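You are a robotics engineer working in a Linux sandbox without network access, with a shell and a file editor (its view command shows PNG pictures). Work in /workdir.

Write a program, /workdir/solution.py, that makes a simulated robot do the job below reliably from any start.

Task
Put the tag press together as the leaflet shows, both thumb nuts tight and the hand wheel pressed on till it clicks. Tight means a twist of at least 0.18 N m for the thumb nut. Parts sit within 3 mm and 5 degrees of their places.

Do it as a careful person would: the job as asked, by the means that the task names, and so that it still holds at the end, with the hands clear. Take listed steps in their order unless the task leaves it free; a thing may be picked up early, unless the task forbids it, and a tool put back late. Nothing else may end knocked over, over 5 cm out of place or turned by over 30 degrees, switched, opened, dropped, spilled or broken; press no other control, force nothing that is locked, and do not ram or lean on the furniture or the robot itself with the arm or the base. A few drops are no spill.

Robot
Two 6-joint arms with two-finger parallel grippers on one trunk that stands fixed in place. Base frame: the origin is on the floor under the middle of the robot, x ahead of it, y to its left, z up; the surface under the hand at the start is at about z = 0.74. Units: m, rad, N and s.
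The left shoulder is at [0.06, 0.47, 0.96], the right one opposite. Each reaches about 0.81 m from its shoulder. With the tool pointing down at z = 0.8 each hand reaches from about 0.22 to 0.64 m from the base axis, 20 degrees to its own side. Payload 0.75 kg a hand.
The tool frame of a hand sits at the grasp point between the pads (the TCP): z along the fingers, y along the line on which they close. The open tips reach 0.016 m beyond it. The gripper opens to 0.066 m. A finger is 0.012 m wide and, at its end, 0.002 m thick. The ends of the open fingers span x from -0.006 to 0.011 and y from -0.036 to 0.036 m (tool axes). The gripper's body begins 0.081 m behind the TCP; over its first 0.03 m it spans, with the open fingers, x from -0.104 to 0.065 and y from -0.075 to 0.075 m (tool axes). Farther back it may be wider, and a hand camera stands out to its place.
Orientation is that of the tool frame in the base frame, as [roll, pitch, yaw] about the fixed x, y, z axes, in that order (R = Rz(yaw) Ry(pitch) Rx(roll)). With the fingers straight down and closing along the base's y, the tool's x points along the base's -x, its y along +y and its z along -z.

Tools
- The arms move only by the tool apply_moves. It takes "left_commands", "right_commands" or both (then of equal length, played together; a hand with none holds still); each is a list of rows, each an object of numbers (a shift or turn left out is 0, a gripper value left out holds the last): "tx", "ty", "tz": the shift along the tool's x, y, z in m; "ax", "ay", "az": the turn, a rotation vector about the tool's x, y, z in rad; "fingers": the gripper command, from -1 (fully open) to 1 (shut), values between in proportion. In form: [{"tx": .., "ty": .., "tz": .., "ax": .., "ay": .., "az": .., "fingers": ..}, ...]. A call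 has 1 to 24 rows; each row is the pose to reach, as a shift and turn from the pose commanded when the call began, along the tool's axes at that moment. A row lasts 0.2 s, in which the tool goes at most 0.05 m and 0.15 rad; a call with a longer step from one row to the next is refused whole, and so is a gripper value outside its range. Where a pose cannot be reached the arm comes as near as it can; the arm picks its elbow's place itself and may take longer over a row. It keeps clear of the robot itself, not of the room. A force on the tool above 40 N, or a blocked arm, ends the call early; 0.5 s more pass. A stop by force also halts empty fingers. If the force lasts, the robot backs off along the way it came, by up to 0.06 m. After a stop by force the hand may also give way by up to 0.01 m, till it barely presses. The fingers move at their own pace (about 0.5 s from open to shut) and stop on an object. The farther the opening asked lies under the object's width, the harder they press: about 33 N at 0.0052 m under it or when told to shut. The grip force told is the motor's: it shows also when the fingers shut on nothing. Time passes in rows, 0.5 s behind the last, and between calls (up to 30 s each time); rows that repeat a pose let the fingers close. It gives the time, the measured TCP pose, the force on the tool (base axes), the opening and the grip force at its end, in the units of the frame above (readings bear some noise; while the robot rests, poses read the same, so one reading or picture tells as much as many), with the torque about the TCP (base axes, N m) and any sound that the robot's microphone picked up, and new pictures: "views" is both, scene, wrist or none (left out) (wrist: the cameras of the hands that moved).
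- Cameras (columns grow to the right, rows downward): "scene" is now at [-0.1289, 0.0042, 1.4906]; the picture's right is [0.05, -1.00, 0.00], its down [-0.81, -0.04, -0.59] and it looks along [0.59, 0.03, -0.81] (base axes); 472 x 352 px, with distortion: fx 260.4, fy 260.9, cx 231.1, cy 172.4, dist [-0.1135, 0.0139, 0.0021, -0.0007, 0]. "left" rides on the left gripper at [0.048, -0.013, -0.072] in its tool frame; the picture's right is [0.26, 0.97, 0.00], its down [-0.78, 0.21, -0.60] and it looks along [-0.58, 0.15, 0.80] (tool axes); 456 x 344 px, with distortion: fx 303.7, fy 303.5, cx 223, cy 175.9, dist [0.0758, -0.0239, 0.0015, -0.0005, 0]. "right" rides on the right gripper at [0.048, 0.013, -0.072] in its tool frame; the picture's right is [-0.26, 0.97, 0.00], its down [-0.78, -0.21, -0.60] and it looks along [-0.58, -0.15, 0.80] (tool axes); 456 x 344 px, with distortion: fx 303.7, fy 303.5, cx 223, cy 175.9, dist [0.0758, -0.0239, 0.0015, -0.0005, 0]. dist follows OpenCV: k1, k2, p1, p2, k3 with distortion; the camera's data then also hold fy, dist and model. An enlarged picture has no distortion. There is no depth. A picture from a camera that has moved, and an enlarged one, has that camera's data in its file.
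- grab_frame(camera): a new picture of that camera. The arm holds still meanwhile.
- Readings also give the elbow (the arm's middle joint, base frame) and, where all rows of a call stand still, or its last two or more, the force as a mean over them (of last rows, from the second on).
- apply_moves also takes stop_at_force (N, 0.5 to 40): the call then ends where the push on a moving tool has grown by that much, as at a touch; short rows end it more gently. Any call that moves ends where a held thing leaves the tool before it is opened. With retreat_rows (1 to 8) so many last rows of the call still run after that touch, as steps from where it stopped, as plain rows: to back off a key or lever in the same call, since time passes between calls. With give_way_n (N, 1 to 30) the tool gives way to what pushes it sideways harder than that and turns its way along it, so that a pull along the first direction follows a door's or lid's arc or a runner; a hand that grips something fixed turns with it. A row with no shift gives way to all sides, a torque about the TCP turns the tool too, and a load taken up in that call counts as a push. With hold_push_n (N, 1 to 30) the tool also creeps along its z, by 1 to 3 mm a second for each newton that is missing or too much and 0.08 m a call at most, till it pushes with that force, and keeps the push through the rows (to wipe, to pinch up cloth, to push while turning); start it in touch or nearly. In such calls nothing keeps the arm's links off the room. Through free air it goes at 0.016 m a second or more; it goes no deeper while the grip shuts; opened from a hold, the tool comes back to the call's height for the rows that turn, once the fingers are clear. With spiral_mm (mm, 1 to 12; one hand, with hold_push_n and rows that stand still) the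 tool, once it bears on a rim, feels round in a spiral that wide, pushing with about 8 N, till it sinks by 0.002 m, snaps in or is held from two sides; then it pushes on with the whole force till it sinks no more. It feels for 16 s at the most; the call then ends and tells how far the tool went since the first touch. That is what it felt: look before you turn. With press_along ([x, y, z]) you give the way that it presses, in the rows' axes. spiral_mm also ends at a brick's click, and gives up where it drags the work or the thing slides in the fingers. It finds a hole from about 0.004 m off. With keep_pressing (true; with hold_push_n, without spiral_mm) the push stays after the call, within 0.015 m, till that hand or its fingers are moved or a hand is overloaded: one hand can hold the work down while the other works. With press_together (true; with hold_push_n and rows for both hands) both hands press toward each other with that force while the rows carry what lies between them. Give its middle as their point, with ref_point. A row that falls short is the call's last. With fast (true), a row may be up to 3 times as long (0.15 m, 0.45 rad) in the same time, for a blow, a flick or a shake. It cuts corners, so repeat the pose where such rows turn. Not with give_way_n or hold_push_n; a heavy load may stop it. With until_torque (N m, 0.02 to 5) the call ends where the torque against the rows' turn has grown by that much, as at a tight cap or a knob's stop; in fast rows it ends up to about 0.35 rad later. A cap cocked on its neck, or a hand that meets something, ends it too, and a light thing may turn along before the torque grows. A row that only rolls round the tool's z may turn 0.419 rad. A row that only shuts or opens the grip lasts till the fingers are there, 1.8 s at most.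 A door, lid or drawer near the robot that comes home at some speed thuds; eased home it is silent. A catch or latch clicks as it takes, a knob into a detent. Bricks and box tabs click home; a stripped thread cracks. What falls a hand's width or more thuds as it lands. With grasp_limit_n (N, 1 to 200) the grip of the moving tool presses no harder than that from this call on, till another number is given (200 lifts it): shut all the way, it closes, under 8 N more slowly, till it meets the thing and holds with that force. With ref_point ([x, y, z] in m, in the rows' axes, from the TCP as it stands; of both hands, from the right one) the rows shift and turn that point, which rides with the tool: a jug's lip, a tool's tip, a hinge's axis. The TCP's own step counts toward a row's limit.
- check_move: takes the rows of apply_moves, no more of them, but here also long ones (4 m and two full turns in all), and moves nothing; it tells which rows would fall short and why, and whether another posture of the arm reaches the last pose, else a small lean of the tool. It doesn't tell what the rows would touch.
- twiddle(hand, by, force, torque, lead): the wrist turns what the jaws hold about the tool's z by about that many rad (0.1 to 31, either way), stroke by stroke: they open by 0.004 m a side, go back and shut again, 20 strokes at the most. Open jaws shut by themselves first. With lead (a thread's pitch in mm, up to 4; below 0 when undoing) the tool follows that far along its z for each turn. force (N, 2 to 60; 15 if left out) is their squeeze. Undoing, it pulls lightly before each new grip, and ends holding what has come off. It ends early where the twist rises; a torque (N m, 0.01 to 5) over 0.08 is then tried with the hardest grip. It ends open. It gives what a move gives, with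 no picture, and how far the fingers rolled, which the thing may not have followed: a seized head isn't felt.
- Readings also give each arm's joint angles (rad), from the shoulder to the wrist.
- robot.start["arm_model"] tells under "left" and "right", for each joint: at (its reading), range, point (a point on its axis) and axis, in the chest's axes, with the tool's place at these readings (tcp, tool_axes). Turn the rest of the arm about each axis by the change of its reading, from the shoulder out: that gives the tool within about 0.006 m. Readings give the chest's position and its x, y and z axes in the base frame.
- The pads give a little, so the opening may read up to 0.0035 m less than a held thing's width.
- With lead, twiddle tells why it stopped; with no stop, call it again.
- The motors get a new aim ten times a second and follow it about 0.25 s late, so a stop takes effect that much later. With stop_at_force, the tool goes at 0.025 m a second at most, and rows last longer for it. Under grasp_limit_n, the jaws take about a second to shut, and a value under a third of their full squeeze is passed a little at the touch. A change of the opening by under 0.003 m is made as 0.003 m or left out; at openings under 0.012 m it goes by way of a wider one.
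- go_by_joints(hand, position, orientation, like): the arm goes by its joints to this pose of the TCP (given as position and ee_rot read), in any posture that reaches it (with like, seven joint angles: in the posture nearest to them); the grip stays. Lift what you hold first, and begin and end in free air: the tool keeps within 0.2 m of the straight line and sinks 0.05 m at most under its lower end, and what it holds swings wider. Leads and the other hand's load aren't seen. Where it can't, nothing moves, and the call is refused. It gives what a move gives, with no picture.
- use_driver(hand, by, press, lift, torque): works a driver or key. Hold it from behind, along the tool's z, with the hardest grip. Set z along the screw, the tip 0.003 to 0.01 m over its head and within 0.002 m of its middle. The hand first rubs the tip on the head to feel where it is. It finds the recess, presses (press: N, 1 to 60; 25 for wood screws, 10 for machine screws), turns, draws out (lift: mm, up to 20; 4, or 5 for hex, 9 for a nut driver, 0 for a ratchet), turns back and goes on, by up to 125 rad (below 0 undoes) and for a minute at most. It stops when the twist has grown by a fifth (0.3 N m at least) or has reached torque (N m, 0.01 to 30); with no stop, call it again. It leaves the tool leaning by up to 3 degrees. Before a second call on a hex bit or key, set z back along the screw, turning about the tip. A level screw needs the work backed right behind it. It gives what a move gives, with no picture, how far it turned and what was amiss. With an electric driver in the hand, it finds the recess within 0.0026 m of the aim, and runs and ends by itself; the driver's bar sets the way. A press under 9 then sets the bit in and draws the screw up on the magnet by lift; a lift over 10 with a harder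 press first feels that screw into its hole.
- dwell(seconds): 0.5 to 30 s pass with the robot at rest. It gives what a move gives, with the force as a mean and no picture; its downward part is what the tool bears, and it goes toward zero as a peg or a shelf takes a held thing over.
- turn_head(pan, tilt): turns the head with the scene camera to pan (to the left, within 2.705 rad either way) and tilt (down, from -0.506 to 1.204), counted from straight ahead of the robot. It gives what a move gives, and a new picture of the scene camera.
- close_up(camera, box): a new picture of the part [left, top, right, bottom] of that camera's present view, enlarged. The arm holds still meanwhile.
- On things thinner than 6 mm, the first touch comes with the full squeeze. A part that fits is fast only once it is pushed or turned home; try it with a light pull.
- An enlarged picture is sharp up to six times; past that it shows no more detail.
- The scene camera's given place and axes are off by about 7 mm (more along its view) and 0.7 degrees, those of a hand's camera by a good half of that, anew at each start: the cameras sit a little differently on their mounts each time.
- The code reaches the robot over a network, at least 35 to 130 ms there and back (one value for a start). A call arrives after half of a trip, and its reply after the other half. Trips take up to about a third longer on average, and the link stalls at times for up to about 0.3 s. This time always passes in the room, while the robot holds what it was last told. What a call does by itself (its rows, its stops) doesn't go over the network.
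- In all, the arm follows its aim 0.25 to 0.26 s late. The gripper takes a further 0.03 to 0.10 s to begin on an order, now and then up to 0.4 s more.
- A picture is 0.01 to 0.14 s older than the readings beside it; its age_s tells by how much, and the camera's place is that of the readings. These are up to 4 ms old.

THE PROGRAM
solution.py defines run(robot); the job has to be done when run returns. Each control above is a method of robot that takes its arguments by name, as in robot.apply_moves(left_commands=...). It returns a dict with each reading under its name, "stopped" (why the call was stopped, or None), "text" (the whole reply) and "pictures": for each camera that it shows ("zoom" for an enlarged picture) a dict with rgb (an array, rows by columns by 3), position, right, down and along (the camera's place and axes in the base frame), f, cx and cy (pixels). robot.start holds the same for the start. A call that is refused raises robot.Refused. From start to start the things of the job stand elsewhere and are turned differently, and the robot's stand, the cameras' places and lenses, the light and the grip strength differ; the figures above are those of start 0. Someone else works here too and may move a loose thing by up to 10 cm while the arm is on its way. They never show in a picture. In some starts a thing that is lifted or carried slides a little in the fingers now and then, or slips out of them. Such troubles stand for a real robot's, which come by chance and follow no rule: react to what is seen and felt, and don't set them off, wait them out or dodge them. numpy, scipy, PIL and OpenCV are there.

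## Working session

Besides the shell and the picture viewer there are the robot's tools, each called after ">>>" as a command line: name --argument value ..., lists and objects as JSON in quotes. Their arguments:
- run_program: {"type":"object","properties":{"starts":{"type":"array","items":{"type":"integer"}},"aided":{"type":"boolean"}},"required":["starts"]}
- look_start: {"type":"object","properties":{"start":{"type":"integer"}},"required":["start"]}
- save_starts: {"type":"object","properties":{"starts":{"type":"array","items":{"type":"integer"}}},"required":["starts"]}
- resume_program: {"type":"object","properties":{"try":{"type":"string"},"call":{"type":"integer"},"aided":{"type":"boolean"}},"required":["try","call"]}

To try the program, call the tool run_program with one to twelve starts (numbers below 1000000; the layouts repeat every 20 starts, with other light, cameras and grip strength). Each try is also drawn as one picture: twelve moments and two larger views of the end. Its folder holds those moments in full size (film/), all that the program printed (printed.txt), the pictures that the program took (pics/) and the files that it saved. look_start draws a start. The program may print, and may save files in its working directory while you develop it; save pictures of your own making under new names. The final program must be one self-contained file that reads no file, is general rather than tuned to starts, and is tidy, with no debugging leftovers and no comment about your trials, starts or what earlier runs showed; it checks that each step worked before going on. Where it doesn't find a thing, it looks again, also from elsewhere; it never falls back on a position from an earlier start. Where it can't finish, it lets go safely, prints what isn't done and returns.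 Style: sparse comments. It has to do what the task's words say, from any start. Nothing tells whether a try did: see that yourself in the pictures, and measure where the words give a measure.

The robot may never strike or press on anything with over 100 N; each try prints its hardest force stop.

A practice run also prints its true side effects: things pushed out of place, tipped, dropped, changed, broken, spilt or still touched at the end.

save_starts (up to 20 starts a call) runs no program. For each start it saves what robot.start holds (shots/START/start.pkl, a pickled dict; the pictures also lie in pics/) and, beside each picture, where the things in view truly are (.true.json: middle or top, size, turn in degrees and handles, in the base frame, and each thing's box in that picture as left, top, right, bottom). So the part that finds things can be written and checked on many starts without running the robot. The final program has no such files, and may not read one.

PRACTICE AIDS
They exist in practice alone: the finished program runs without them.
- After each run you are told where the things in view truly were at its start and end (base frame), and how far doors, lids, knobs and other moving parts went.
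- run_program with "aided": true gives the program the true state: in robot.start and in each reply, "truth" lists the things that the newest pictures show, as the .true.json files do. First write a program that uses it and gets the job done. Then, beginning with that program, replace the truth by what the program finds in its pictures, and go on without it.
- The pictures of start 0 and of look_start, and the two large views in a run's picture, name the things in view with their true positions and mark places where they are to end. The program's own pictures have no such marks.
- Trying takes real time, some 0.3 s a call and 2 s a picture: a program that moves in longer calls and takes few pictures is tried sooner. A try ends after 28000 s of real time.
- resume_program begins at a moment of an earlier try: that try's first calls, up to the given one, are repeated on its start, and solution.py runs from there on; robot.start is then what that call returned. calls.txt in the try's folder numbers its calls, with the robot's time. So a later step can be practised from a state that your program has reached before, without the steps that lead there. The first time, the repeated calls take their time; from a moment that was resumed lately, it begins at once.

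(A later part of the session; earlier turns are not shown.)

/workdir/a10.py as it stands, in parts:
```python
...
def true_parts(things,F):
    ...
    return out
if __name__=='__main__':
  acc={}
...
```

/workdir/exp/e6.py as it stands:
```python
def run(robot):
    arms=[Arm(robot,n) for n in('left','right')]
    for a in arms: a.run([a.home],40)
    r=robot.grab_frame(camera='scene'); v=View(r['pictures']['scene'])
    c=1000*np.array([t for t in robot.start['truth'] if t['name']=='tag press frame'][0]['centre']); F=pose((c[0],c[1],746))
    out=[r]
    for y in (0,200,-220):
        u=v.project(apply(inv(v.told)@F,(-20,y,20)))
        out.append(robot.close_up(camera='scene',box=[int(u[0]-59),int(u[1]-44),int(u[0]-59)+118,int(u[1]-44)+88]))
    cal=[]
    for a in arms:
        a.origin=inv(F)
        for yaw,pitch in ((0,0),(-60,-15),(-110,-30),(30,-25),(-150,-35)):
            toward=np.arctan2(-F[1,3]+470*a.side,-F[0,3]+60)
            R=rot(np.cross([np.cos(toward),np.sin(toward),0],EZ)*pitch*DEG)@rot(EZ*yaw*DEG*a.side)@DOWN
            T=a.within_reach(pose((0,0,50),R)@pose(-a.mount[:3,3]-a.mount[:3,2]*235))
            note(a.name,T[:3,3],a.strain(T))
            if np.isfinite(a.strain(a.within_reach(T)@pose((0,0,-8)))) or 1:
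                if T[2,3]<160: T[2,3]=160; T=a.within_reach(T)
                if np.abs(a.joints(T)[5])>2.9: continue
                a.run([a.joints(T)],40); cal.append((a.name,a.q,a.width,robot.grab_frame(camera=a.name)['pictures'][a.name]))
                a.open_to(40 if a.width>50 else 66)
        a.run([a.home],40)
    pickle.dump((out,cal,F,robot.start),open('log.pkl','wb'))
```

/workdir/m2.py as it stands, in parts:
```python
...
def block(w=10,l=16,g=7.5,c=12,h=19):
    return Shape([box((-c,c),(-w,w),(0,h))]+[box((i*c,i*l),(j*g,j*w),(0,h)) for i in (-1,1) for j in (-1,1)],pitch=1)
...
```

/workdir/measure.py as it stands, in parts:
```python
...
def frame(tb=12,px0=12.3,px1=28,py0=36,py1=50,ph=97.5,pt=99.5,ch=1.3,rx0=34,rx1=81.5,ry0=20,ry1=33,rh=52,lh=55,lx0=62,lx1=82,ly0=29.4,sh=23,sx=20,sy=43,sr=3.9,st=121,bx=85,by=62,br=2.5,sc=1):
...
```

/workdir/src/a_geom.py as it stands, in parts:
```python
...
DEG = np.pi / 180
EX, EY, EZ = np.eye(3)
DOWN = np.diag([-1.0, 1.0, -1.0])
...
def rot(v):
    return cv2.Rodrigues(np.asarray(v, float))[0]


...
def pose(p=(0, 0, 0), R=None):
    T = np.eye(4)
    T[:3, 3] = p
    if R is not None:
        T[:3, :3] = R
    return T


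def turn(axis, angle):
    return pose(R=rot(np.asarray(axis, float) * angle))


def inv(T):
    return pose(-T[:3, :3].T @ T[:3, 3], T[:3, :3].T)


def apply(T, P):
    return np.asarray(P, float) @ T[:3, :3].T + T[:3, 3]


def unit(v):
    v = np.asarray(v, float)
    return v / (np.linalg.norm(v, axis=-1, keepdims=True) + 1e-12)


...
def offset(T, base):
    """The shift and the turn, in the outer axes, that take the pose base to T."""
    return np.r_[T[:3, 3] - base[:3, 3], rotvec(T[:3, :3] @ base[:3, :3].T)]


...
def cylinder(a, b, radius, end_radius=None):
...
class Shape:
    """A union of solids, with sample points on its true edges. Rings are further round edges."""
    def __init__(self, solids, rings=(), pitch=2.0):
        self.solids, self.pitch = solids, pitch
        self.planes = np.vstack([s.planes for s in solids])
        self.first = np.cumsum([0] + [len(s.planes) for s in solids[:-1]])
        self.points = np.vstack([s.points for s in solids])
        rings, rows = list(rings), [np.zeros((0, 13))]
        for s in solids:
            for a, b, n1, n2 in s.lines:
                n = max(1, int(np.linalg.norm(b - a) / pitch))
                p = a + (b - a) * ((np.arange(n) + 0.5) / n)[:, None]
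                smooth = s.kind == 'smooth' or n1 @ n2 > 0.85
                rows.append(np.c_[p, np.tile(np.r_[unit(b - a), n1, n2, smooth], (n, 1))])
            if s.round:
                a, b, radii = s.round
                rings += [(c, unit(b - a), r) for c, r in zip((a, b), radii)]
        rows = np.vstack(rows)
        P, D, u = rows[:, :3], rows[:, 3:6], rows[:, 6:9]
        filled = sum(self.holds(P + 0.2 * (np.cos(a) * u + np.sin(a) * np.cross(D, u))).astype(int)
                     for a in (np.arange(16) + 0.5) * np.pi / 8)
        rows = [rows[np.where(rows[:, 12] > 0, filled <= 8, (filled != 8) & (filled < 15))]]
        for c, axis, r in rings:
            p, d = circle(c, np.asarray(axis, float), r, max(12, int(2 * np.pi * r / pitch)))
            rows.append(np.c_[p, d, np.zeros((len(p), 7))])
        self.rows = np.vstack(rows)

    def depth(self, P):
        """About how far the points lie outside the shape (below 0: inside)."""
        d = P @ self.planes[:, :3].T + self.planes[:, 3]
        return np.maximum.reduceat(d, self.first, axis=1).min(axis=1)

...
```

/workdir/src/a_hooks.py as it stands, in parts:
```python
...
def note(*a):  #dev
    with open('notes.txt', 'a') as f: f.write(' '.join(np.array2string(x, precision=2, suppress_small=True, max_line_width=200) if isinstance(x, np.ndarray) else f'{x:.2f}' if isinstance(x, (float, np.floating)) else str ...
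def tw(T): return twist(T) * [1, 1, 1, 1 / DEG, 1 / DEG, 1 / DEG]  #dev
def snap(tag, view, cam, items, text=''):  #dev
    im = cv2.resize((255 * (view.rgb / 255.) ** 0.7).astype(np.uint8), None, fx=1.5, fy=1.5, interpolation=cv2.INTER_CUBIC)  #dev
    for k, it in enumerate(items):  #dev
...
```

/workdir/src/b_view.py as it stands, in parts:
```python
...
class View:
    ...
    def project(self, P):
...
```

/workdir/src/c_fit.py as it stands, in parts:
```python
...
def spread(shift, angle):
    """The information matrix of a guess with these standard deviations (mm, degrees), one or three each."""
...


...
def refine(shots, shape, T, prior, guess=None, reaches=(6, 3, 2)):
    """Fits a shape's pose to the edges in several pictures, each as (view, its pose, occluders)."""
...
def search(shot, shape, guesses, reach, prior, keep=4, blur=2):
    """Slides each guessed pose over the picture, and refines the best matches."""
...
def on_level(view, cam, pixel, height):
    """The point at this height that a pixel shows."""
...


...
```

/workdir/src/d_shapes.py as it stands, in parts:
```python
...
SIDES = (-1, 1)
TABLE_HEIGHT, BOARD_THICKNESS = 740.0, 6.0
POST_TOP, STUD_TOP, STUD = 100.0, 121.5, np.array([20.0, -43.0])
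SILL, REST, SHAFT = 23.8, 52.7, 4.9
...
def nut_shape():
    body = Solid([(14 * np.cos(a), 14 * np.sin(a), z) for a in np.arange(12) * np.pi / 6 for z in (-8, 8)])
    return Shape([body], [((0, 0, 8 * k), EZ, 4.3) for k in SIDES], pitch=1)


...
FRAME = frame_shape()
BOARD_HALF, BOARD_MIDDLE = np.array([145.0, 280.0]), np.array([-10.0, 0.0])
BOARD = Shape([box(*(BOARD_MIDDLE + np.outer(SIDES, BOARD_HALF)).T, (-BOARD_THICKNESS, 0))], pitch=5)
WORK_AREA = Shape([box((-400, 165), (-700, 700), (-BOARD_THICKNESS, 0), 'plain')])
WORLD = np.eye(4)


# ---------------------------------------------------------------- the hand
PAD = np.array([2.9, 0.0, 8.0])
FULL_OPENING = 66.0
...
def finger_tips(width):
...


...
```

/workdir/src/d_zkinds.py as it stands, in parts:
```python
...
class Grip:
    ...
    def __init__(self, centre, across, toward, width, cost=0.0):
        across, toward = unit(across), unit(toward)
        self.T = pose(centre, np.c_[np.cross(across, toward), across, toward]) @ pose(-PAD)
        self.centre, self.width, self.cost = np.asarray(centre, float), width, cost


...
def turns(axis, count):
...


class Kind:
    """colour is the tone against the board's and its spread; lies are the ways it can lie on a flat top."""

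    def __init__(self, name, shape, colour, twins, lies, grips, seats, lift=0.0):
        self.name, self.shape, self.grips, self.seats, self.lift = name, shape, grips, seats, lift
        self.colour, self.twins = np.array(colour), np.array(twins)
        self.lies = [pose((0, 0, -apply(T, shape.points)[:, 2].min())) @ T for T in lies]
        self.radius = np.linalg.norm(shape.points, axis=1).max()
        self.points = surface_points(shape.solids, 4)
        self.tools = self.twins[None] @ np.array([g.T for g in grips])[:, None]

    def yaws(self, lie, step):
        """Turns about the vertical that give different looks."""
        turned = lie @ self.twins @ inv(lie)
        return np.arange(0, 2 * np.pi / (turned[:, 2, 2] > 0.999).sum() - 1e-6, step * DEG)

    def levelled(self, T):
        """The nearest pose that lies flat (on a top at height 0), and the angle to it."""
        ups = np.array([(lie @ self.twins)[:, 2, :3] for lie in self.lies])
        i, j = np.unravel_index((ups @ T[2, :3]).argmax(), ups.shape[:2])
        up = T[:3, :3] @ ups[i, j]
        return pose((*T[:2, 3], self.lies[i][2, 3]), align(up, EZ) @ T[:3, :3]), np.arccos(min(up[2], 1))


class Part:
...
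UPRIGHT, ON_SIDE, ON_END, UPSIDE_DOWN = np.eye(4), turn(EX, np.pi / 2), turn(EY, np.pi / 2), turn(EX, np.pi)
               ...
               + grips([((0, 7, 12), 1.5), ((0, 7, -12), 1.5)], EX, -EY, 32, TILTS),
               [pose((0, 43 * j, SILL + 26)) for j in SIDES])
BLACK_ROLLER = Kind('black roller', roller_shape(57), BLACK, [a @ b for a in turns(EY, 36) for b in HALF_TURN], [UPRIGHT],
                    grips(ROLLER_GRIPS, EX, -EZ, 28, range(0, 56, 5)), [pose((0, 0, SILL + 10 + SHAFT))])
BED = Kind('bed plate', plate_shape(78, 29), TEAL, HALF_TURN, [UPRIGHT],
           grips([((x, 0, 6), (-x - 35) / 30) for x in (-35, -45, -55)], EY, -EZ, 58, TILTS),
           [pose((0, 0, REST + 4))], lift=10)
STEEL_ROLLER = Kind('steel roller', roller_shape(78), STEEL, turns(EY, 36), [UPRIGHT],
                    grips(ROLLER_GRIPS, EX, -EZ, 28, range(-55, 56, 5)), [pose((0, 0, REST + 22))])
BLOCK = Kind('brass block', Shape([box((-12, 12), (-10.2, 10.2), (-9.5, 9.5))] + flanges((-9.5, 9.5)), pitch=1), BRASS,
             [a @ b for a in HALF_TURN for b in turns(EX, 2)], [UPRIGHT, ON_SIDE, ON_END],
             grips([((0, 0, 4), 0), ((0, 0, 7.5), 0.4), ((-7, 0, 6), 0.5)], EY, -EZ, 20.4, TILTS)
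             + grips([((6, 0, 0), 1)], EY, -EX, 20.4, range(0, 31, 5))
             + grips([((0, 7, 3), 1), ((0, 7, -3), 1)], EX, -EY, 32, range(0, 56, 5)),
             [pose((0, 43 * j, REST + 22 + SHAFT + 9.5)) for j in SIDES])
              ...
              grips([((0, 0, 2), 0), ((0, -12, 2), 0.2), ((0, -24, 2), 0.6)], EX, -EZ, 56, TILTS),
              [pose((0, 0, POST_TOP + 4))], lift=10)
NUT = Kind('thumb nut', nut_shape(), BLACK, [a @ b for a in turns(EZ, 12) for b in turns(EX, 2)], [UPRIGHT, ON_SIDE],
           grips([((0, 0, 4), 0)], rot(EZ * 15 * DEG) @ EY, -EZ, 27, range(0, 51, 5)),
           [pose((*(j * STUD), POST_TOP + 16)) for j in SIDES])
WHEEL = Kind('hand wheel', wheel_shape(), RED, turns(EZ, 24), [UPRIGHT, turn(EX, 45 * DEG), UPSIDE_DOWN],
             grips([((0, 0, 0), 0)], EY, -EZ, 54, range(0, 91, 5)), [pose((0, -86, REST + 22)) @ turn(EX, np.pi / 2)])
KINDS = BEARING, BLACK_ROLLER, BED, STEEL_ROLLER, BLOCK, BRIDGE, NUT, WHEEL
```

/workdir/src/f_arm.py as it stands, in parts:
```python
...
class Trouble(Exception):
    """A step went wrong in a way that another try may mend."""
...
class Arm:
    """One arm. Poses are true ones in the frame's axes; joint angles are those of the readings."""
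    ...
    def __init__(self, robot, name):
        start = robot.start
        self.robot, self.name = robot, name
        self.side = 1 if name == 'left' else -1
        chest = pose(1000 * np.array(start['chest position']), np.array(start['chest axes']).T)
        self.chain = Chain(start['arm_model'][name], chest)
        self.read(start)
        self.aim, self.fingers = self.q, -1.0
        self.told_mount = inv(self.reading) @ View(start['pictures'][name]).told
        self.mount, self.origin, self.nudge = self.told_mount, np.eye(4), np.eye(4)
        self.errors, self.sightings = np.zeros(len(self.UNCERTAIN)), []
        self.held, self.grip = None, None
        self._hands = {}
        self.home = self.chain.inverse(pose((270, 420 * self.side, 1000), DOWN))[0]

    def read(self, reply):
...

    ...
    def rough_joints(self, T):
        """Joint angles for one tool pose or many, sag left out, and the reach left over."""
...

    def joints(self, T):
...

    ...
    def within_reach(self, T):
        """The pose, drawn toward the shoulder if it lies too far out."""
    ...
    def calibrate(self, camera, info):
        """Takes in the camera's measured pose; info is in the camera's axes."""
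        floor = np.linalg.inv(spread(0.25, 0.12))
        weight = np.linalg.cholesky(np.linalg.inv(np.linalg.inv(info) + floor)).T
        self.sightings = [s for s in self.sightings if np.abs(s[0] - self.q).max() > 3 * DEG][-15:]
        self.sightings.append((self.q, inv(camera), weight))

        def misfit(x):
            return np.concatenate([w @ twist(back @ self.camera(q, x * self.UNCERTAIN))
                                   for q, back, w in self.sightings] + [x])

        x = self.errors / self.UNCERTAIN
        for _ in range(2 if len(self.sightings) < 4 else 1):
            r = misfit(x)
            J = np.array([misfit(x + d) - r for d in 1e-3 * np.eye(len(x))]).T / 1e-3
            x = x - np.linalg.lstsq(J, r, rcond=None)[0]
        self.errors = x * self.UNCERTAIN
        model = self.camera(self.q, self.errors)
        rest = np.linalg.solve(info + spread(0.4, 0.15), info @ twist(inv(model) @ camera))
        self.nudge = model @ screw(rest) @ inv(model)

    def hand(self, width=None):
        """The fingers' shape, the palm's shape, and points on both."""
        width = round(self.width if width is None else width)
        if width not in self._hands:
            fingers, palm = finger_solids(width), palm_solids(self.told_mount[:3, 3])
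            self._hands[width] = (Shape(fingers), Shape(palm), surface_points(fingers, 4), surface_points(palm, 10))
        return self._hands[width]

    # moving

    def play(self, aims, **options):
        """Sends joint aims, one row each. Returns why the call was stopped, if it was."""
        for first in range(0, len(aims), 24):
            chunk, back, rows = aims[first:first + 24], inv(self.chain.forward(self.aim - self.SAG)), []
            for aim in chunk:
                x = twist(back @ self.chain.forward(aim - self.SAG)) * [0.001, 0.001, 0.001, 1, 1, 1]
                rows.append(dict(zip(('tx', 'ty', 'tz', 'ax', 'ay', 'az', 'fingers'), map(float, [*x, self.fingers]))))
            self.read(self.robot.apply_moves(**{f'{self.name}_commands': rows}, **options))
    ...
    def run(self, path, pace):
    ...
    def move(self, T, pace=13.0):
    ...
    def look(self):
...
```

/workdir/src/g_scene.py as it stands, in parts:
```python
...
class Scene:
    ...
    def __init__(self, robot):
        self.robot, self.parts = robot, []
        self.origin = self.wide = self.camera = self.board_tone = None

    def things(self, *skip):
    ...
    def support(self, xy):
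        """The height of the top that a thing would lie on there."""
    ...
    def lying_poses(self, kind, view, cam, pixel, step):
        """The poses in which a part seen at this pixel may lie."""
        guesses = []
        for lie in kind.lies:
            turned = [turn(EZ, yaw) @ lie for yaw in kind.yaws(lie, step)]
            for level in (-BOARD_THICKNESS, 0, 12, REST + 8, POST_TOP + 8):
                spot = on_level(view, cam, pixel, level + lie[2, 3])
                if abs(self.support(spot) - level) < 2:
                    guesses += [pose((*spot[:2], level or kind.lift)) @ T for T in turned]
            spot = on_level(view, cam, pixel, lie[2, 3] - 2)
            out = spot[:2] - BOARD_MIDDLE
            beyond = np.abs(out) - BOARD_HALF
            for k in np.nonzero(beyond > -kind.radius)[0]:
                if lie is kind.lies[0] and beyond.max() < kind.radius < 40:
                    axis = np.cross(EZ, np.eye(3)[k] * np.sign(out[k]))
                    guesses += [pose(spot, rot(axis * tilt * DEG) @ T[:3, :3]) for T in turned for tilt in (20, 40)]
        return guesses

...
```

```bash
cd /workdir && python3 - <<'E'
s=open('src/a_geom.py').read()
s=s.replace("        self.points = np.vstack([s.points for s in solids])\n","        self.points = np.vstack([s.points for s in solids])\n        self.low, self.high = self.points.min(0), self.points.max(0)\n")
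s=s.replace('''def inv(T):''','''def raised(T, height):
    return pose((0, 0, height)) @ T


def backed(T, distance):
    """A tool pose drawn back along its fingers."""
    return T @ pose((0, 0, -distance))


def inv(T):''')
open('src/a_geom.py','w').write(s)
s=open('src/g_scene.py').read()
s=s.replace("""            for level in (-BOARD_THICKNESS, 0, 12, REST + 8, POST_TOP + 8):
                spot = on_level(view, cam, pixel, level + lie[2, 3])
                if abs(self.support(spot) - level) < 2:
""","""            for level in LEVELS:
                spot = on_level(view, cam, pixel, level + lie[2, 3])
                if any(abs(self.support(spot[:2] + d) - level) < 2 for d in ((0, 0), (8, 8), (-8, 8), (8, -8), (-8, -8))):
""")
s=s.replace("self.robot, self.parts = robot, []","self.robot, self.parts, self.stands = robot, [], []")
open('src/g_scene.py','w').write(s)
s=open('src/d_shapes.py').read()
s=s.replace("WORLD = np.eye(4)","WORLD = np.eye(4)\nLEVELS = -BOARD_THICKNESS, 0, 12, REST + 8, POST_TOP + 8\nLEAFLET_FOOT, LEAFLET_LEAN = 154.0, 0.36")
s=s.replace("""for a in np.arange(12) * np.pi / 6 for z in (-8, 8)])
    return Shape([body], [((0, 0, 8 * k), EZ, 4.3) for k in SIDES], pitch=1)""","""for a in np.arange(12) * np.pi / 6 for z in (-4, 8)])
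    return Shape([body, cylinder((0, 0, -8), (0, 0, -4), 8)], [((0, 0, 8 * k), EZ, 4.3) for k in SIDES], pitch=1)""")
open('src/d_shapes.py','w').write(s)
s=open('src/d_zkinds.py').read()
s=s.replace("def __init__(self, name, shape, colour, twins, lies, grips, seats, lift=0.0):\n        self.name, self.shape, self.grips, self.seats, self.lift = name, shape, grips, seats, lift",
"def __init__(self, name, shape, colour, twins, lies, grips, seats, rims, way=-EZ, lift=0.0):\n        self.name, self.shape, self.grips, self.lift = name, shape, grips, lift\n        self.seats, self.rims, self.way = seats, rims, way")
s=s.replace('''    """colour is the tone against the board's and its spread; lies are the ways it can lie on a flat top."""''','''    """A kind of part. Its twins are the turns that change nothing, its lies the ways it can rest on a top.

    It goes into a seat along way, past rims that begin so many mm short of the seat.
    """''')
s=s.replace("[pose((0, 43 * j, SILL + 26)) for j in SIDES])","[pose((0, 43 * j, SILL + 26)) for j in SIDES], [POST_TOP - SILL])")
s=s.replace("[pose((0, 0, SILL + 10 + SHAFT))])","[pose((0, 0, SILL + 10 + SHAFT))], [66, 50, 42])")
s=s.replace("[pose((0, 0, REST + 4))], lift=10)","[pose((0, 0, REST + 4))], [48, 23, 3], lift=10)")
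s=s.replace("[pose((0, 0, REST + 22))])","[pose((0, 0, REST + 22))], [30, 15, 6])")
s=s.replace("for j in SIDES])\nBRIDGE","for j in SIDES], [20.4])\nBRIDGE")
s=s.replace("[pose((0, 0, POST_TOP + 4))], lift=10)","[pose((0, 0, POST_TOP + 4))], [STUD_TOP - POST_TOP], lift=10)")
s=s.replace("POST_TOP + 16)) for j in SIDES])","POST_TOP + 16)) for j in SIDES], [STUD_TOP - POST_TOP - 8])")
s=s.replace("[a @ b for a in turns(EZ, 12) for b in turns(EX, 2)], [UPRIGHT, ON_SIDE],","turns(EZ, 12), [UPRIGHT, ON_SIDE, UPSIDE_DOWN],")
s=s.replace("[pose((0, -86, REST + 22)) @ turn(EX, np.pi / 2)])","[pose((0, -86, REST + 22)) @ turn(EX, np.pi / 2)], [14], EY)")
s=s.replace("        self.centre, self.width, self.cost = np.asarray(centre, float), width, cost","        self.width, self.cost = width, cost")
open('src/d_zkinds.py','w').write(s)
s=open('src/f_arm.py').read()
s=s.replace("self.held, self.grip = None, None","self.held = self.grip = self.in_hand = None")
s=s.replace("np.linalg.inv(np.linalg.inv(info) + floor)","np.linalg.inv(np.linalg.inv(info + spread(30, 10)) + floor)")
s=s.replace('''    # moving
''','''    def bulk(self):
        """Points on the hand and on what it holds, in the tool's axes."""
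        held = [apply(self.in_hand, self.held.kind.points)] if self.held else []
        return np.vstack([self.hand()[2][::3], self.hand()[3]] + held)

    # moving
''')
open('src/f_arm.py','w').write(s)
E
cat > src/h_bench.py <<'E'


# ---------------------------------------------------------------- moving among the things, and the hands' cameras

class Bench(Scene):
    def __init__(self, robot):
        super().__init__(robot)
        self.arms = [Arm(robot, 'left'), Arm(robot, 'right')]

    def gap(self, P, *skip):
        """How near the points come to anything, up to 20 mm."""
        x, _, z = P.T
        gap = min(20, z.min() + BOARD_THICKNESS, (LEAFLET_FOOT + LEAFLET_LEAN * z - x).min() + 5)
        for shape, T in [(BOARD, WORLD)] + self.stands + self.things(*skip):
            Q = apply(inv(T), P)
            near = ((Q > shape.low - gap) & (Q < shape.high + gap)).all(1)
            if near.any():
                gap = min(gap, shape.depth(Q[near]).min())
        return gap

    def hand_gaps(self, arm, T, width, part=None):
        """The room round the fingers, and round the rest of the hand, but for the part itself."""
        fingers, _, on_fingers, on_palm = arm.hand(width)
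        corners = apply(inv(T), np.vstack([apply(U, shape.points) for shape, U in self.things(part)]))
        corners = corners[(np.abs(corners) < 85).all(1)]
        poke = fingers.depth(corners).min() if len(corners) else 20
        return min(poke, self.gap(apply(T, on_fingers), part)), self.gap(apply(T, on_palm), part)

    def travel(self, arm, T):
        """Takes the tool to a pose in free air, over whatever is in the way."""
        for other in self.arms:
            if other is not arm:
                self.park(other)
        P, start = arm.bulk(), arm.tool()
        ends = [(apply(U, P), self.gap(apply(U, P))) for U in (start, T)]
        for height in (0, 25, 50, 75, 100, 120, 140, 165, 200):
            A, B = (arm.within_reach(raised(U, max(0, height - Q[:, 2].min()))) for U, (Q, _) in zip((start, T), ends))
            a, b = arm.joints(A), arm.joints(B)
            n = int(np.abs(b - a) @ [600, 600, 450, 200, 200, 120] / 22) + 1
            across = [a + (b - a) * (k + 1) / n for k in range(n)]
            up, down = arm.line(start, A, 20), arm.line(B, T, 20)
            needs = [min(ends[0][1] - 1.5, 4)] * len(up) + [min(ends[1][1] - 1.5, 4)] * len(down)
            needs += [min(14, ends[0][1] - 1 + 8 * k + height / 10, ends[1][1] - 1 + height / 10 + 8 * (n - 1 - k))
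                      for k in range(n)]
            if all(self.gap(apply(arm.tool(q), P)) > need for q, need in zip(up + down + across, needs)):
                break
        note('travel', arm.name, tw(T), 'height', height)  #dev
        pace = 25 if arm.held else 40
        arm.run(up[-1:] + across[-1:] if len(up) < 3 else up + across[-1:], pace)
        if np.abs(offset(T, B)[:3]).max() > 1:
            arm.move(T, 20)

    def park(self, arm):
        if np.abs(arm.q - arm.home).max() > 5 * DEG:
            if self.origin is None:
                arm.run([arm.home], 40)
            else:
                arms, self.arms = self.arms, [arm]
                try:
                    self.travel(arm, arm.tool(arm.home))
                finally:
                    self.arms = arms

    def shot(self, arm, view, *skip):
        """A hand's picture with everything that may hide what is sought in it."""
        tool = arm.tool()
        others = [(arm.hand()[0], tool, 1.5)] + [(s, T, 0.6) for s, T in self.things(*skip)[1:]]
        if arm.held:
            others.append((arm.held.kind.shape, tool @ arm.in_hand, 1.0))
        return view, arm.camera(), others

    def sight(self, arm, view):
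        """Corrects the arm's calibration by what its camera shows of the frame."""
        shot = self.shot(arm, view)
        if len(arm.sightings) < 3:
            about = [shot[1] @ pose((0, 0, d)) @ turn(EZ, a * DEG) @ inv(shot[1]) for a in (-6, -3, 0, 3, 6) for d in (-12, 0, 12)]
            fit = search(shot, FRAME, about, 60, spread(20, 5), keep=6)[0]
        else:
            fit = search(shot, FRAME, [WORLD], 16, spread(3, 1), keep=2)[0]
        good = fit.count > 70 and fit.score > 0.4
        if fit.count > 70: snap('sight', view, shot[1], [(FRAME, fit.T, shot[2])], f'{fit.score:.2f} {fit.count} {tw(fit.T).round(1)}')  #dev
        if good:
            camera = inv(fit.T) @ shot[1]
            R, t = camera[:3, :3], camera[:3, 3]
            carry = np.block([[R, np.cross(np.eye(3), t) @ R], [0 * R, R]])
            arm.calibrate(camera, carry.T @ fit.info @ carry)
        return good

    def calibrate(self, arm):
        """Looks at the frame from several sides, to learn where the hand and its camera truly are."""
        shoulder, stances = unit(apply(self.origin, arm.chain.shoulder) * [1, 1, 0]), []
        for yaw in range(-180, 180, 20):
            options = []
            for tilt in range(0, 51, 10):
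                R = rot(np.cross(EZ, shoulder) * tilt * DEG) @ rot(EZ * yaw * DEG) @ DOWN
                T = pose((0, 0, 55), R) @ pose(-arm.mount[:3, 3] - 230 * arm.mount[:3, 2])
                T = raised(T, max(0, 150 - apply(T, arm.bulk())[:, 2].min()))
                if apply(T, arm.bulk())[:, 0].max() < 170:
                    options.append((arm.strain(T) + tilt / 100, tilt, T))
            if options and min(options)[0] < 2:
                stances.append(min(options)[2])
        stances.sort(key=lambda T: arm.joints(T)[5])
        chosen = np.linspace(0, len(stances) - 1, 5).round().astype(int) if stances else []
        tips = []
        for k, index in enumerate(list(chosen) + list(range(1, len(stances), 3))):
            arm.fingers = -1.0 if k % 2 == 0 else -0.4
            self.travel(arm, stances[index])
            view = arm.look()
            depths = [pose(d * arm.told_mount[:3, 2]) for d in range(-14, 15, 2)]
            fit = search((view, arm.told_mount, []), finger_tips(arm.width), depths, 40, spread(6, 0.05), keep=8)[0]
            note('tips', arm.name, fit.score, tw(fit.T))  #dev
            if fit.score > 0.45:
                tips.append(fit.T[:3, 3])
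                arm.mount = pose(-np.median(tips, 0)) @ arm.told_mount
            self.sight(arm, view)
            if len(arm.sightings) >= 5 and len(tips) >= 3:
                note('calibrated', arm.name, arm.errors[:6] / DEG, arm.errors[6:9], arm.errors[9:12] / DEG, arm.errors[12:15], arm.errors[15:] / DEG)  #dev
                return
        if len(arm.sightings) < 3 or not tips:
            raise Trouble(f'the {arm.name} hand could not see the frame')

    def locate(self, arm, part):
        """Finds a loose part exactly, in a picture from the hand."""
        kind, view = part.kind, arm.look()
        self.sight(arm, view)
        _, cam, others = self.shot(arm, view, part)
        shot = view, cam, others + [(FRAME, WORLD, 0.6)]
        pixel = view.project(apply(inv(cam), part.T[:3, 3]))
        guesses = [part.T] + self.lying_poses(kind, view, cam, pixel, 15 if kind.radius < 40 else 5)
        fit = search(shot, kind.shape, guesses, 36, spread((12, 12, 3), (5, 5, 12)), keep=10, blur=3)[0]
        flat, angle = kind.levelled(fit.T)
        level = min(LEVELS + (kind.lift,), key=lambda z: abs(fit.T[2, 3] - flat[2, 3] - z))
        if angle < 6 * DEG and abs(fit.T[2, 3] - flat[2, 3] - level) < 3.5:
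            lying = refine([shot], kind.shape, fit.T, spread((5, 5, 0.3), (0.3, 0.3, 5)), raised(flat, level), (4, 2, 2))
            fit = lying if lying.score > 0.85 * fit.score else fit
        snap('locate', view, cam, [(kind.shape, fit.T, shot[2])], f'{fit.score:.2f} {fit.count} {(offset(fit.T, part.T) * [1, 1, 1, 57, 57, 57]).round(1)}')  #dev
        if fit.score < 0.33 or fit.count < 40:
            raise Trouble(f'the {kind.name} is not where it was seen')
        part.T = fit.T

    def check_hold(self, arm, view):
        """Measures how the held part sits in the fingers. Returns how far it had moved there."""
        kind, before = arm.held.kind, arm.in_hand
        shot = view, arm.mount, [(arm.hand()[0], WORLD, 1.2)]
        kept = refine([shot], kind.shape, before, spread((1.2, 0.5, 1.2), (0.8, 2, 0.8)))
        turned = [pose(PAD) @ turn(EY, a * DEG) @ pose(-PAD) @ before for a in range(-24, 25, 4)]
        slid = search(shot, kind.shape, turned, 30, spread((6, 0.7, 6), (1, 5, 1)), keep=5)[0]
        fit = slid if slid.score * slid.count > 1.15 * kept.score * kept.count and slid.score > 0.35 else kept
        snap('hold', view, arm.mount, [(kind.shape, fit.T, shot[2])], f'{kept.score:.2f} {slid.score:.2f} {fit.count} {(offset(fit.T, before) * [1, 1, 1, 57, 57, 57]).round(1)}')  #dev
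        if fit.score > 0.25:
            arm.in_hand = fit.T
        return np.linalg.norm(apply(arm.in_hand, kind.points) - apply(before, kind.points), axis=1).max()
E
cat > src/i_plan.py <<'E'


# ---------------------------------------------------------------- choosing hands and grips

LOOK_BACK = 55.0


def opening(width, seated):
    return min(width + (6 if seated else 11), FULL_OPENING)


class Stop:
    """A pose that a part may be taken from or brought to, with the cost of each hand, grip and twin there."""

    def __init__(self, bench, part, T, role, tools=None, arms=None):
        self.bench, self.part, self.T, self.role, self.arms = bench, part, T, role, arms or bench.arms
        kind = part.kind
        self.tools = T @ (kind.tools if tools is None else tools)
        self.cost = np.full((len(self.arms),) + self.tools.shape[:2], np.inf)
        self.checked = np.zeros(self.cost.shape, bool)
        for a, arm in enumerate(self.arms):
            lowest = (self.tools[..., 2, :3] @ arm.hand(30)[1].points.T).min(-1) + self.tools[..., 2, 3]
            tilt = np.arccos(np.clip(-self.tools[..., 2, 2], -1, 1)) / DEG
            use = (lowest > -3) & (tilt < (100 if kind is WHEEL and role == 'seat' else 66))
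            if use.any():
                strain = np.max([arm.strain(U) for U in self.way(self.tools[use])], 0)
                self.cost[a][use] = strain + (tilt[use] / 60) ** 2

    def way(self, H):
        """The tool poses that go with gripping there."""
        kind = self.part.kind
        if self.role != 'seat':
            return [H, raised(H, 20), backed(H, LOOK_BACK)]
        way = [pose(-kind.way * d) @ H for d in np.linspace(0, kind.rims[0] + 12, 4)]
        if kind is NUT:
            way += [self.T @ turn(EZ, -a * DEG) @ inv(self.T) @ way[2] for a in (30, 60, 90)]
        return way

    def check(self, a, g, t, width):
        """Adds what the hand would come near to the cost. Returns whether that was known already."""
        if self.checked[a, g, t]:
            return True
        self.checked[a, g, t] = True
        arm, H, seated = self.arms[a], self.tools[g, t], self.role == 'seat'
        own = self.part.kind.shape.depth(apply(inv(self.T) @ H, arm.hand(width)[3])).min()
        fingers, palm = 20, own + 1
        for k, U in enumerate(self.way(H)):
            looking = not seated and k == 2
            f, p = self.bench.hand_gaps(arm, U, FULL_OPENING if looking else opening(width, seated), self.part)
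            fingers, palm = min(fingers, f - 6 * looking), min(palm, p - 4 * looking)
            if fingers < 0.4 or palm < 3.5:
                self.cost[a, g, t] = np.inf
                return False
        self.cost[a, g, t] += 3 * max(1 - fingers / 5, 0) ** 2 + 3 * max(1 - palm / 14, 0) ** 2
        return False


def free_spots(bench, part, lies):
    """Poses in which the part could be put down on the board."""
    kind, found = part.kind, []
    for x in (-122, -70, -15, 40):
        for y in range(-200, 201, 40):
            for lie in lies:
                for yaw in kind.yaws(lie, 30):
                    T = pose((x, y, 0)) @ turn(EZ, yaw) @ lie
                    P = apply(T, kind.points[::3]) * [1, 1, 0.2] + [0, 0, 12]
                    under = (np.abs(P[:, :2] - BOARD_MIDDLE) < BOARD_HALF - 4).all()
                    if under and bench.gap(P, part) > 11:
                        found.append(T)
    return found


def best_route(start, between, goals):
    """The cheapest chain of moves from start to a goal, each as (from, to, arm, grip), and its cost."""
    grips = start.part.kind.grips
    extra = np.array([g.cost for g in grips]) + 2.5
    stops = [start] + between + goals
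    costs = np.array([s.cost.min(-1) for s in stops])
    while True:
        reached, trail, best = np.r_[0, np.full(len(stops) - 1, np.inf)], [], (np.inf, 0, 0)
        for hop in range(4 if between else 1):
            reached[1 + len(between):] = np.inf
            taken = (reached[:, None, None] + costs + extra).reshape(len(stops), -1)
            brought = taken.min(0) + costs.reshape(len(stops), -1)
            trail.append((brought.argmin(1), taken.argmin(0)))
            reached = np.r_[np.inf, brought.min(1)[1:]]
            goal = 1 + len(between) + reached[1 + len(between):].argmin()
            best = min(best, (reached[goal], hop, goal))
        total, hop, to = best
        if not np.isfinite(total):
            return [], total
        route, known = [], True
        for hold, source in trail[hop::-1]:
            a, g = divmod(hold[to], len(grips))
            for k in (to, source[hold[to]]):
                known &= stops[k].check(a, g, stops[k].cost[a, g].argmin(), grips[g].width)
                costs[k, a, g] = stops[k].cost[a, g].min()
            route.insert(0, (stops[source[hold[to]]], stops[to], a, g))
            to = source[hold[to]]
        if known:
            return route, total


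class Move:
    """One part to be carried by one hand to a seat or to a spot on the way."""

    def __init__(self, route, cost):
        start, self.to, a, g = route[0]
        self.part, self.arm, self.cost, self.hops = start.part, start.arms[a], cost, len(route)
        self.grip, self.tool = self.part.kind.grips[g], start.tools[g, start.cost[a, g].argmin()]


class Planner:
    """Plans for one part; what lies round its seats and spots is worked out once."""

    def __init__(self, bench, part):
        self.bench, self.part, self.between = bench, part, None
        taken = [p.seat for p in bench.seated() if p.kind is part.kind]
        self.goals = [Stop(bench, part, T, 'seat') for k, T in enumerate(part.kind.seats) if k not in taken]

    def plan(self, stay=None, direct=False):
        part, kind = self.part, self.part.kind
        start = Stop(self.bench, part, part.T, 'start')
        if stay:
            q = stay.rough_joints(backed(start.tools, LOOK_BACK))[0]
            start.cost += 1.0
            start.cost[self.bench.arms.index(stay)] -= np.exp(-np.abs(q - stay.q).max(-1) / (12 * DEG))
        route, cost = best_route(start, [], self.goals)
        if cost > 9 and not direct:
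            if self.between is None:
                flat, _ = kind.levelled(part.T)
                lies = kind.lies[:1] if abs(flat[2, 3] - kind.lies[0][2, 3]) < 0.1 and flat[2, 2] > 0 else kind.lies[:3]
                self.between = [Stop(self.bench, part, T, 'spot') for T in free_spots(self.bench, part, lies)]
            route, cost = best_route(start, self.between, self.goals)
        return Move(route, cost) if route else None
E
cat > t_plan.py <<'E'
from a10 import *
class R:
    def __init__(s,st): s.start=st
def setup(s):
    st=pickle.load(open(f'/workdir/shots/{s}/start.pkl','rb')); things=json.load(open(f'/workdir/shots/{s}/pics/000_scene.true.json'))['things']
    c=1000*np.array([t for t in things if t['name']=='tag press frame'][0]['centre']); F=pose((c[0],c[1],746))
    b=Bench(R(st)); b.origin=inv(F)
    for a in b.arms: a.origin=b.origin
    for k,T,tilt in true_parts(things,F):
        if k is BLOCK and tilt==90: T=T@turn(EX,np.pi/2)
        elif k is WHEEL and tilt: T=pose(T[:3,3]-[0,5,2],rot(EX*45*DEG))
        elif k in(BLOCK,NUT) and tilt:
            out=T[:2,3]-BOARD_MIDDLE; j=(abs(out)-BOARD_HALF).argmax(); T=pose(T[:3,3],rot(np.cross(EZ,np.eye(3)[j]*np.sign(out[j]))*tilt*DEG)@T[:3,:3])
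        b.parts.append(Part(k,T))
    return b,F
def descr(H,arm):
    return f'tilt{np.arccos(-H[2,2])/DEG:.0f}{"u" if H[2,0]<0 else "a"}/s{float(arm.rough_joints(H)[1]):.0f}'
if __name__=='__main__':
  for s in map(int,sys.argv[1:]):
    b,F=setup(s); print('start',s,F[:2,3])
    for kind in KINDS:
        for _ in kind.seats:
            line=''; t=time.time()
            for hop in range(5):
                ms=[Planner(b,p).plan() for p in b.parts if p.kind is kind and p.seat is None]
                ms=[m for m in ms if m]
                if not ms: line+=' NONE'; b.parts.remove([p for p in b.parts if p.kind is kind and p.seat is None][0]); break
                m=min(ms,key=lambda m:m.cost); a=b.arms.index(m.arm); g=kind.grips.index(m.grip); H=m.to.tools[g,m.to.cost[a,g].argmin()]
                line+=f' [{m.arm.name[0]} c{m.cost:.1f} {descr(m.tool,m.arm)}->{descr(H,m.arm)} {m.to.T[:2,3].round()}]'
                m.part.T=m.to.T
                if m.to.role=='seat': m.part.seat=[k for k,T in enumerate(kind.seats) if T is m.to.T][0]; break
            print('  ',kind.name[:8],f'{time.time()-t:.0f}s',line)
E
python3 t_plan.py 0 3 13
```

```text
start 0 [500.  90.]
   forked b 0s  [l c2.5 tilt5a/s208->tilt5a/s73 [ 0. 43.]]
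   forked b 0s  [l c3.0 tilt25a/s248->tilt25a/s62 [  0. -43.]]
   black ro 1s  [l c3.3 tilt0a/s153->tilt20a/s78 [0. 0.]]
   bed plat 1s  [l c5.0 tilt10a/s64->tilt10a/s82 [0. 0.]]
   steel ro 1s  [l c2.9 tilt10a/s113->tilt10a/s45 [0. 0.]]
   brass bl 11s  [r c10.0 tilt0a/s118->tilt0a/s97 [-122. -160.]] [l c7.5 tilt50u/s99->tilt50u/s161 [ 0. 43.]]
   brass bl 3s  [r c15.0 tilt55u/s87->tilt55u/s99 [-122.  -80.]] [l c7.0 tilt50u/s112->tilt50u/s93 [  0. -43.]]
   bridge 0s  NONE
   thumb nu 0s  [l c2.6 tilt0a/s181->tilt0a/s53 [-20.  43.]]
   thumb nu 0s  [l c7.2 tilt40u/s44->tilt40u/s36 [ 20. -43.]]
   hand whe 0s  [r c3.2 tilt15u/s91->tilt38a/s75 [  0. -86.]]
start 3 [500. -60.]
   forked b 0s  [l c4.9 tilt40a/s158->tilt40a/s37 [ 0. 43.]]
   forked b 0s  [r c6.1 tilt40u/s29->tilt40u/s133 [  0. -43.]]
   black ro 12s  [l c9.0 tilt25a/s122->tilt25a/s95 [-122.   40.]] [r c5.8 tilt10a/s78->tilt20a/s52 [0. 0.]]
   bed plat 1s  [l c11.2 tilt45a/s54->tilt45a/s25 [0. 0.]]
   steel ro 10s  [l c7.8 tilt20a/s64->tilt20a/s113 [-122.   80.]] [r c4.4 tilt30a/s92->tilt30a/s59 [0. 0.]]
   brass bl 5s  [r c8.1 tilt50a/s331->tilt50a/s141 [  0. -43.]]
   brass bl 3s  [r c9.4 tilt15u/s111->tilt5a/s190 [-122. -120.]] [r c6.9 tilt50u/s253->tilt50u/s68 [ 0. 43.]]
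   bridge 0s  [r c3.9 tilt25a/s54->tilt25a/s57 [0. 0.]]
   thumb nu 1s  [r c3.7 tilt15u/s152->tilt15u/s47 [ 20. -43.]]
   thumb nu 0s  [r c5.0 tilt35u/s126->tilt35u/s36 [-20.  43.]]
   hand whe 0s  [r c2.8 tilt25u/s178->tilt20a/s97 [  0. -86.]]
start 13 [450. -60.]
   forked b 0s  [r c3.3 tilt25a/s62->tilt25a/s137 [  0. -43.]]
   forked b 0s  [l c3.6 tilt30a/s130->tilt30a/s47 [ 0. 43.]]
   black ro 13s  [l c8.0 tilt0a/s106->tilt0a/s119 [-122.  120.]] [r c5.5 tilt10a/s38->tilt10a/s60 [0. 0.]]
   bed plat 1s  [l c7.5 tilt45u/s95->tilt45u/s36 [0. 0.]]
   steel ro 2s  [l c5.5 tilt30a/s118->tilt31a/s42 [0. 0.]]
   brass bl 9s  [r c6.8 tilt50u/s249->tilt50u/s167 [  0. -43.]]
   brass bl 6s  [r c11.5 tilt40a/s216->tilt50u/s241 [ -15. -120.]] [r c6.6 tilt50u/s201->tilt50u/s93 [ 0. 43.]]
   bridge 0s  [r c2.7 tilt10a/s83->tilt10a/s59 [0. 0.]]
   thumb nu 1s  [r c2.8 tilt0a/s131->tilt0a/s46 [ 20. -43.]]
   thumb nu 0s  [r c3.7 tilt15u/s262->tilt15u/s39 [-20.  43.]]
   hand whe 0s  [r c3.6 tilt45u/s161->tilt45a/s178 [  0. -86.]]
```

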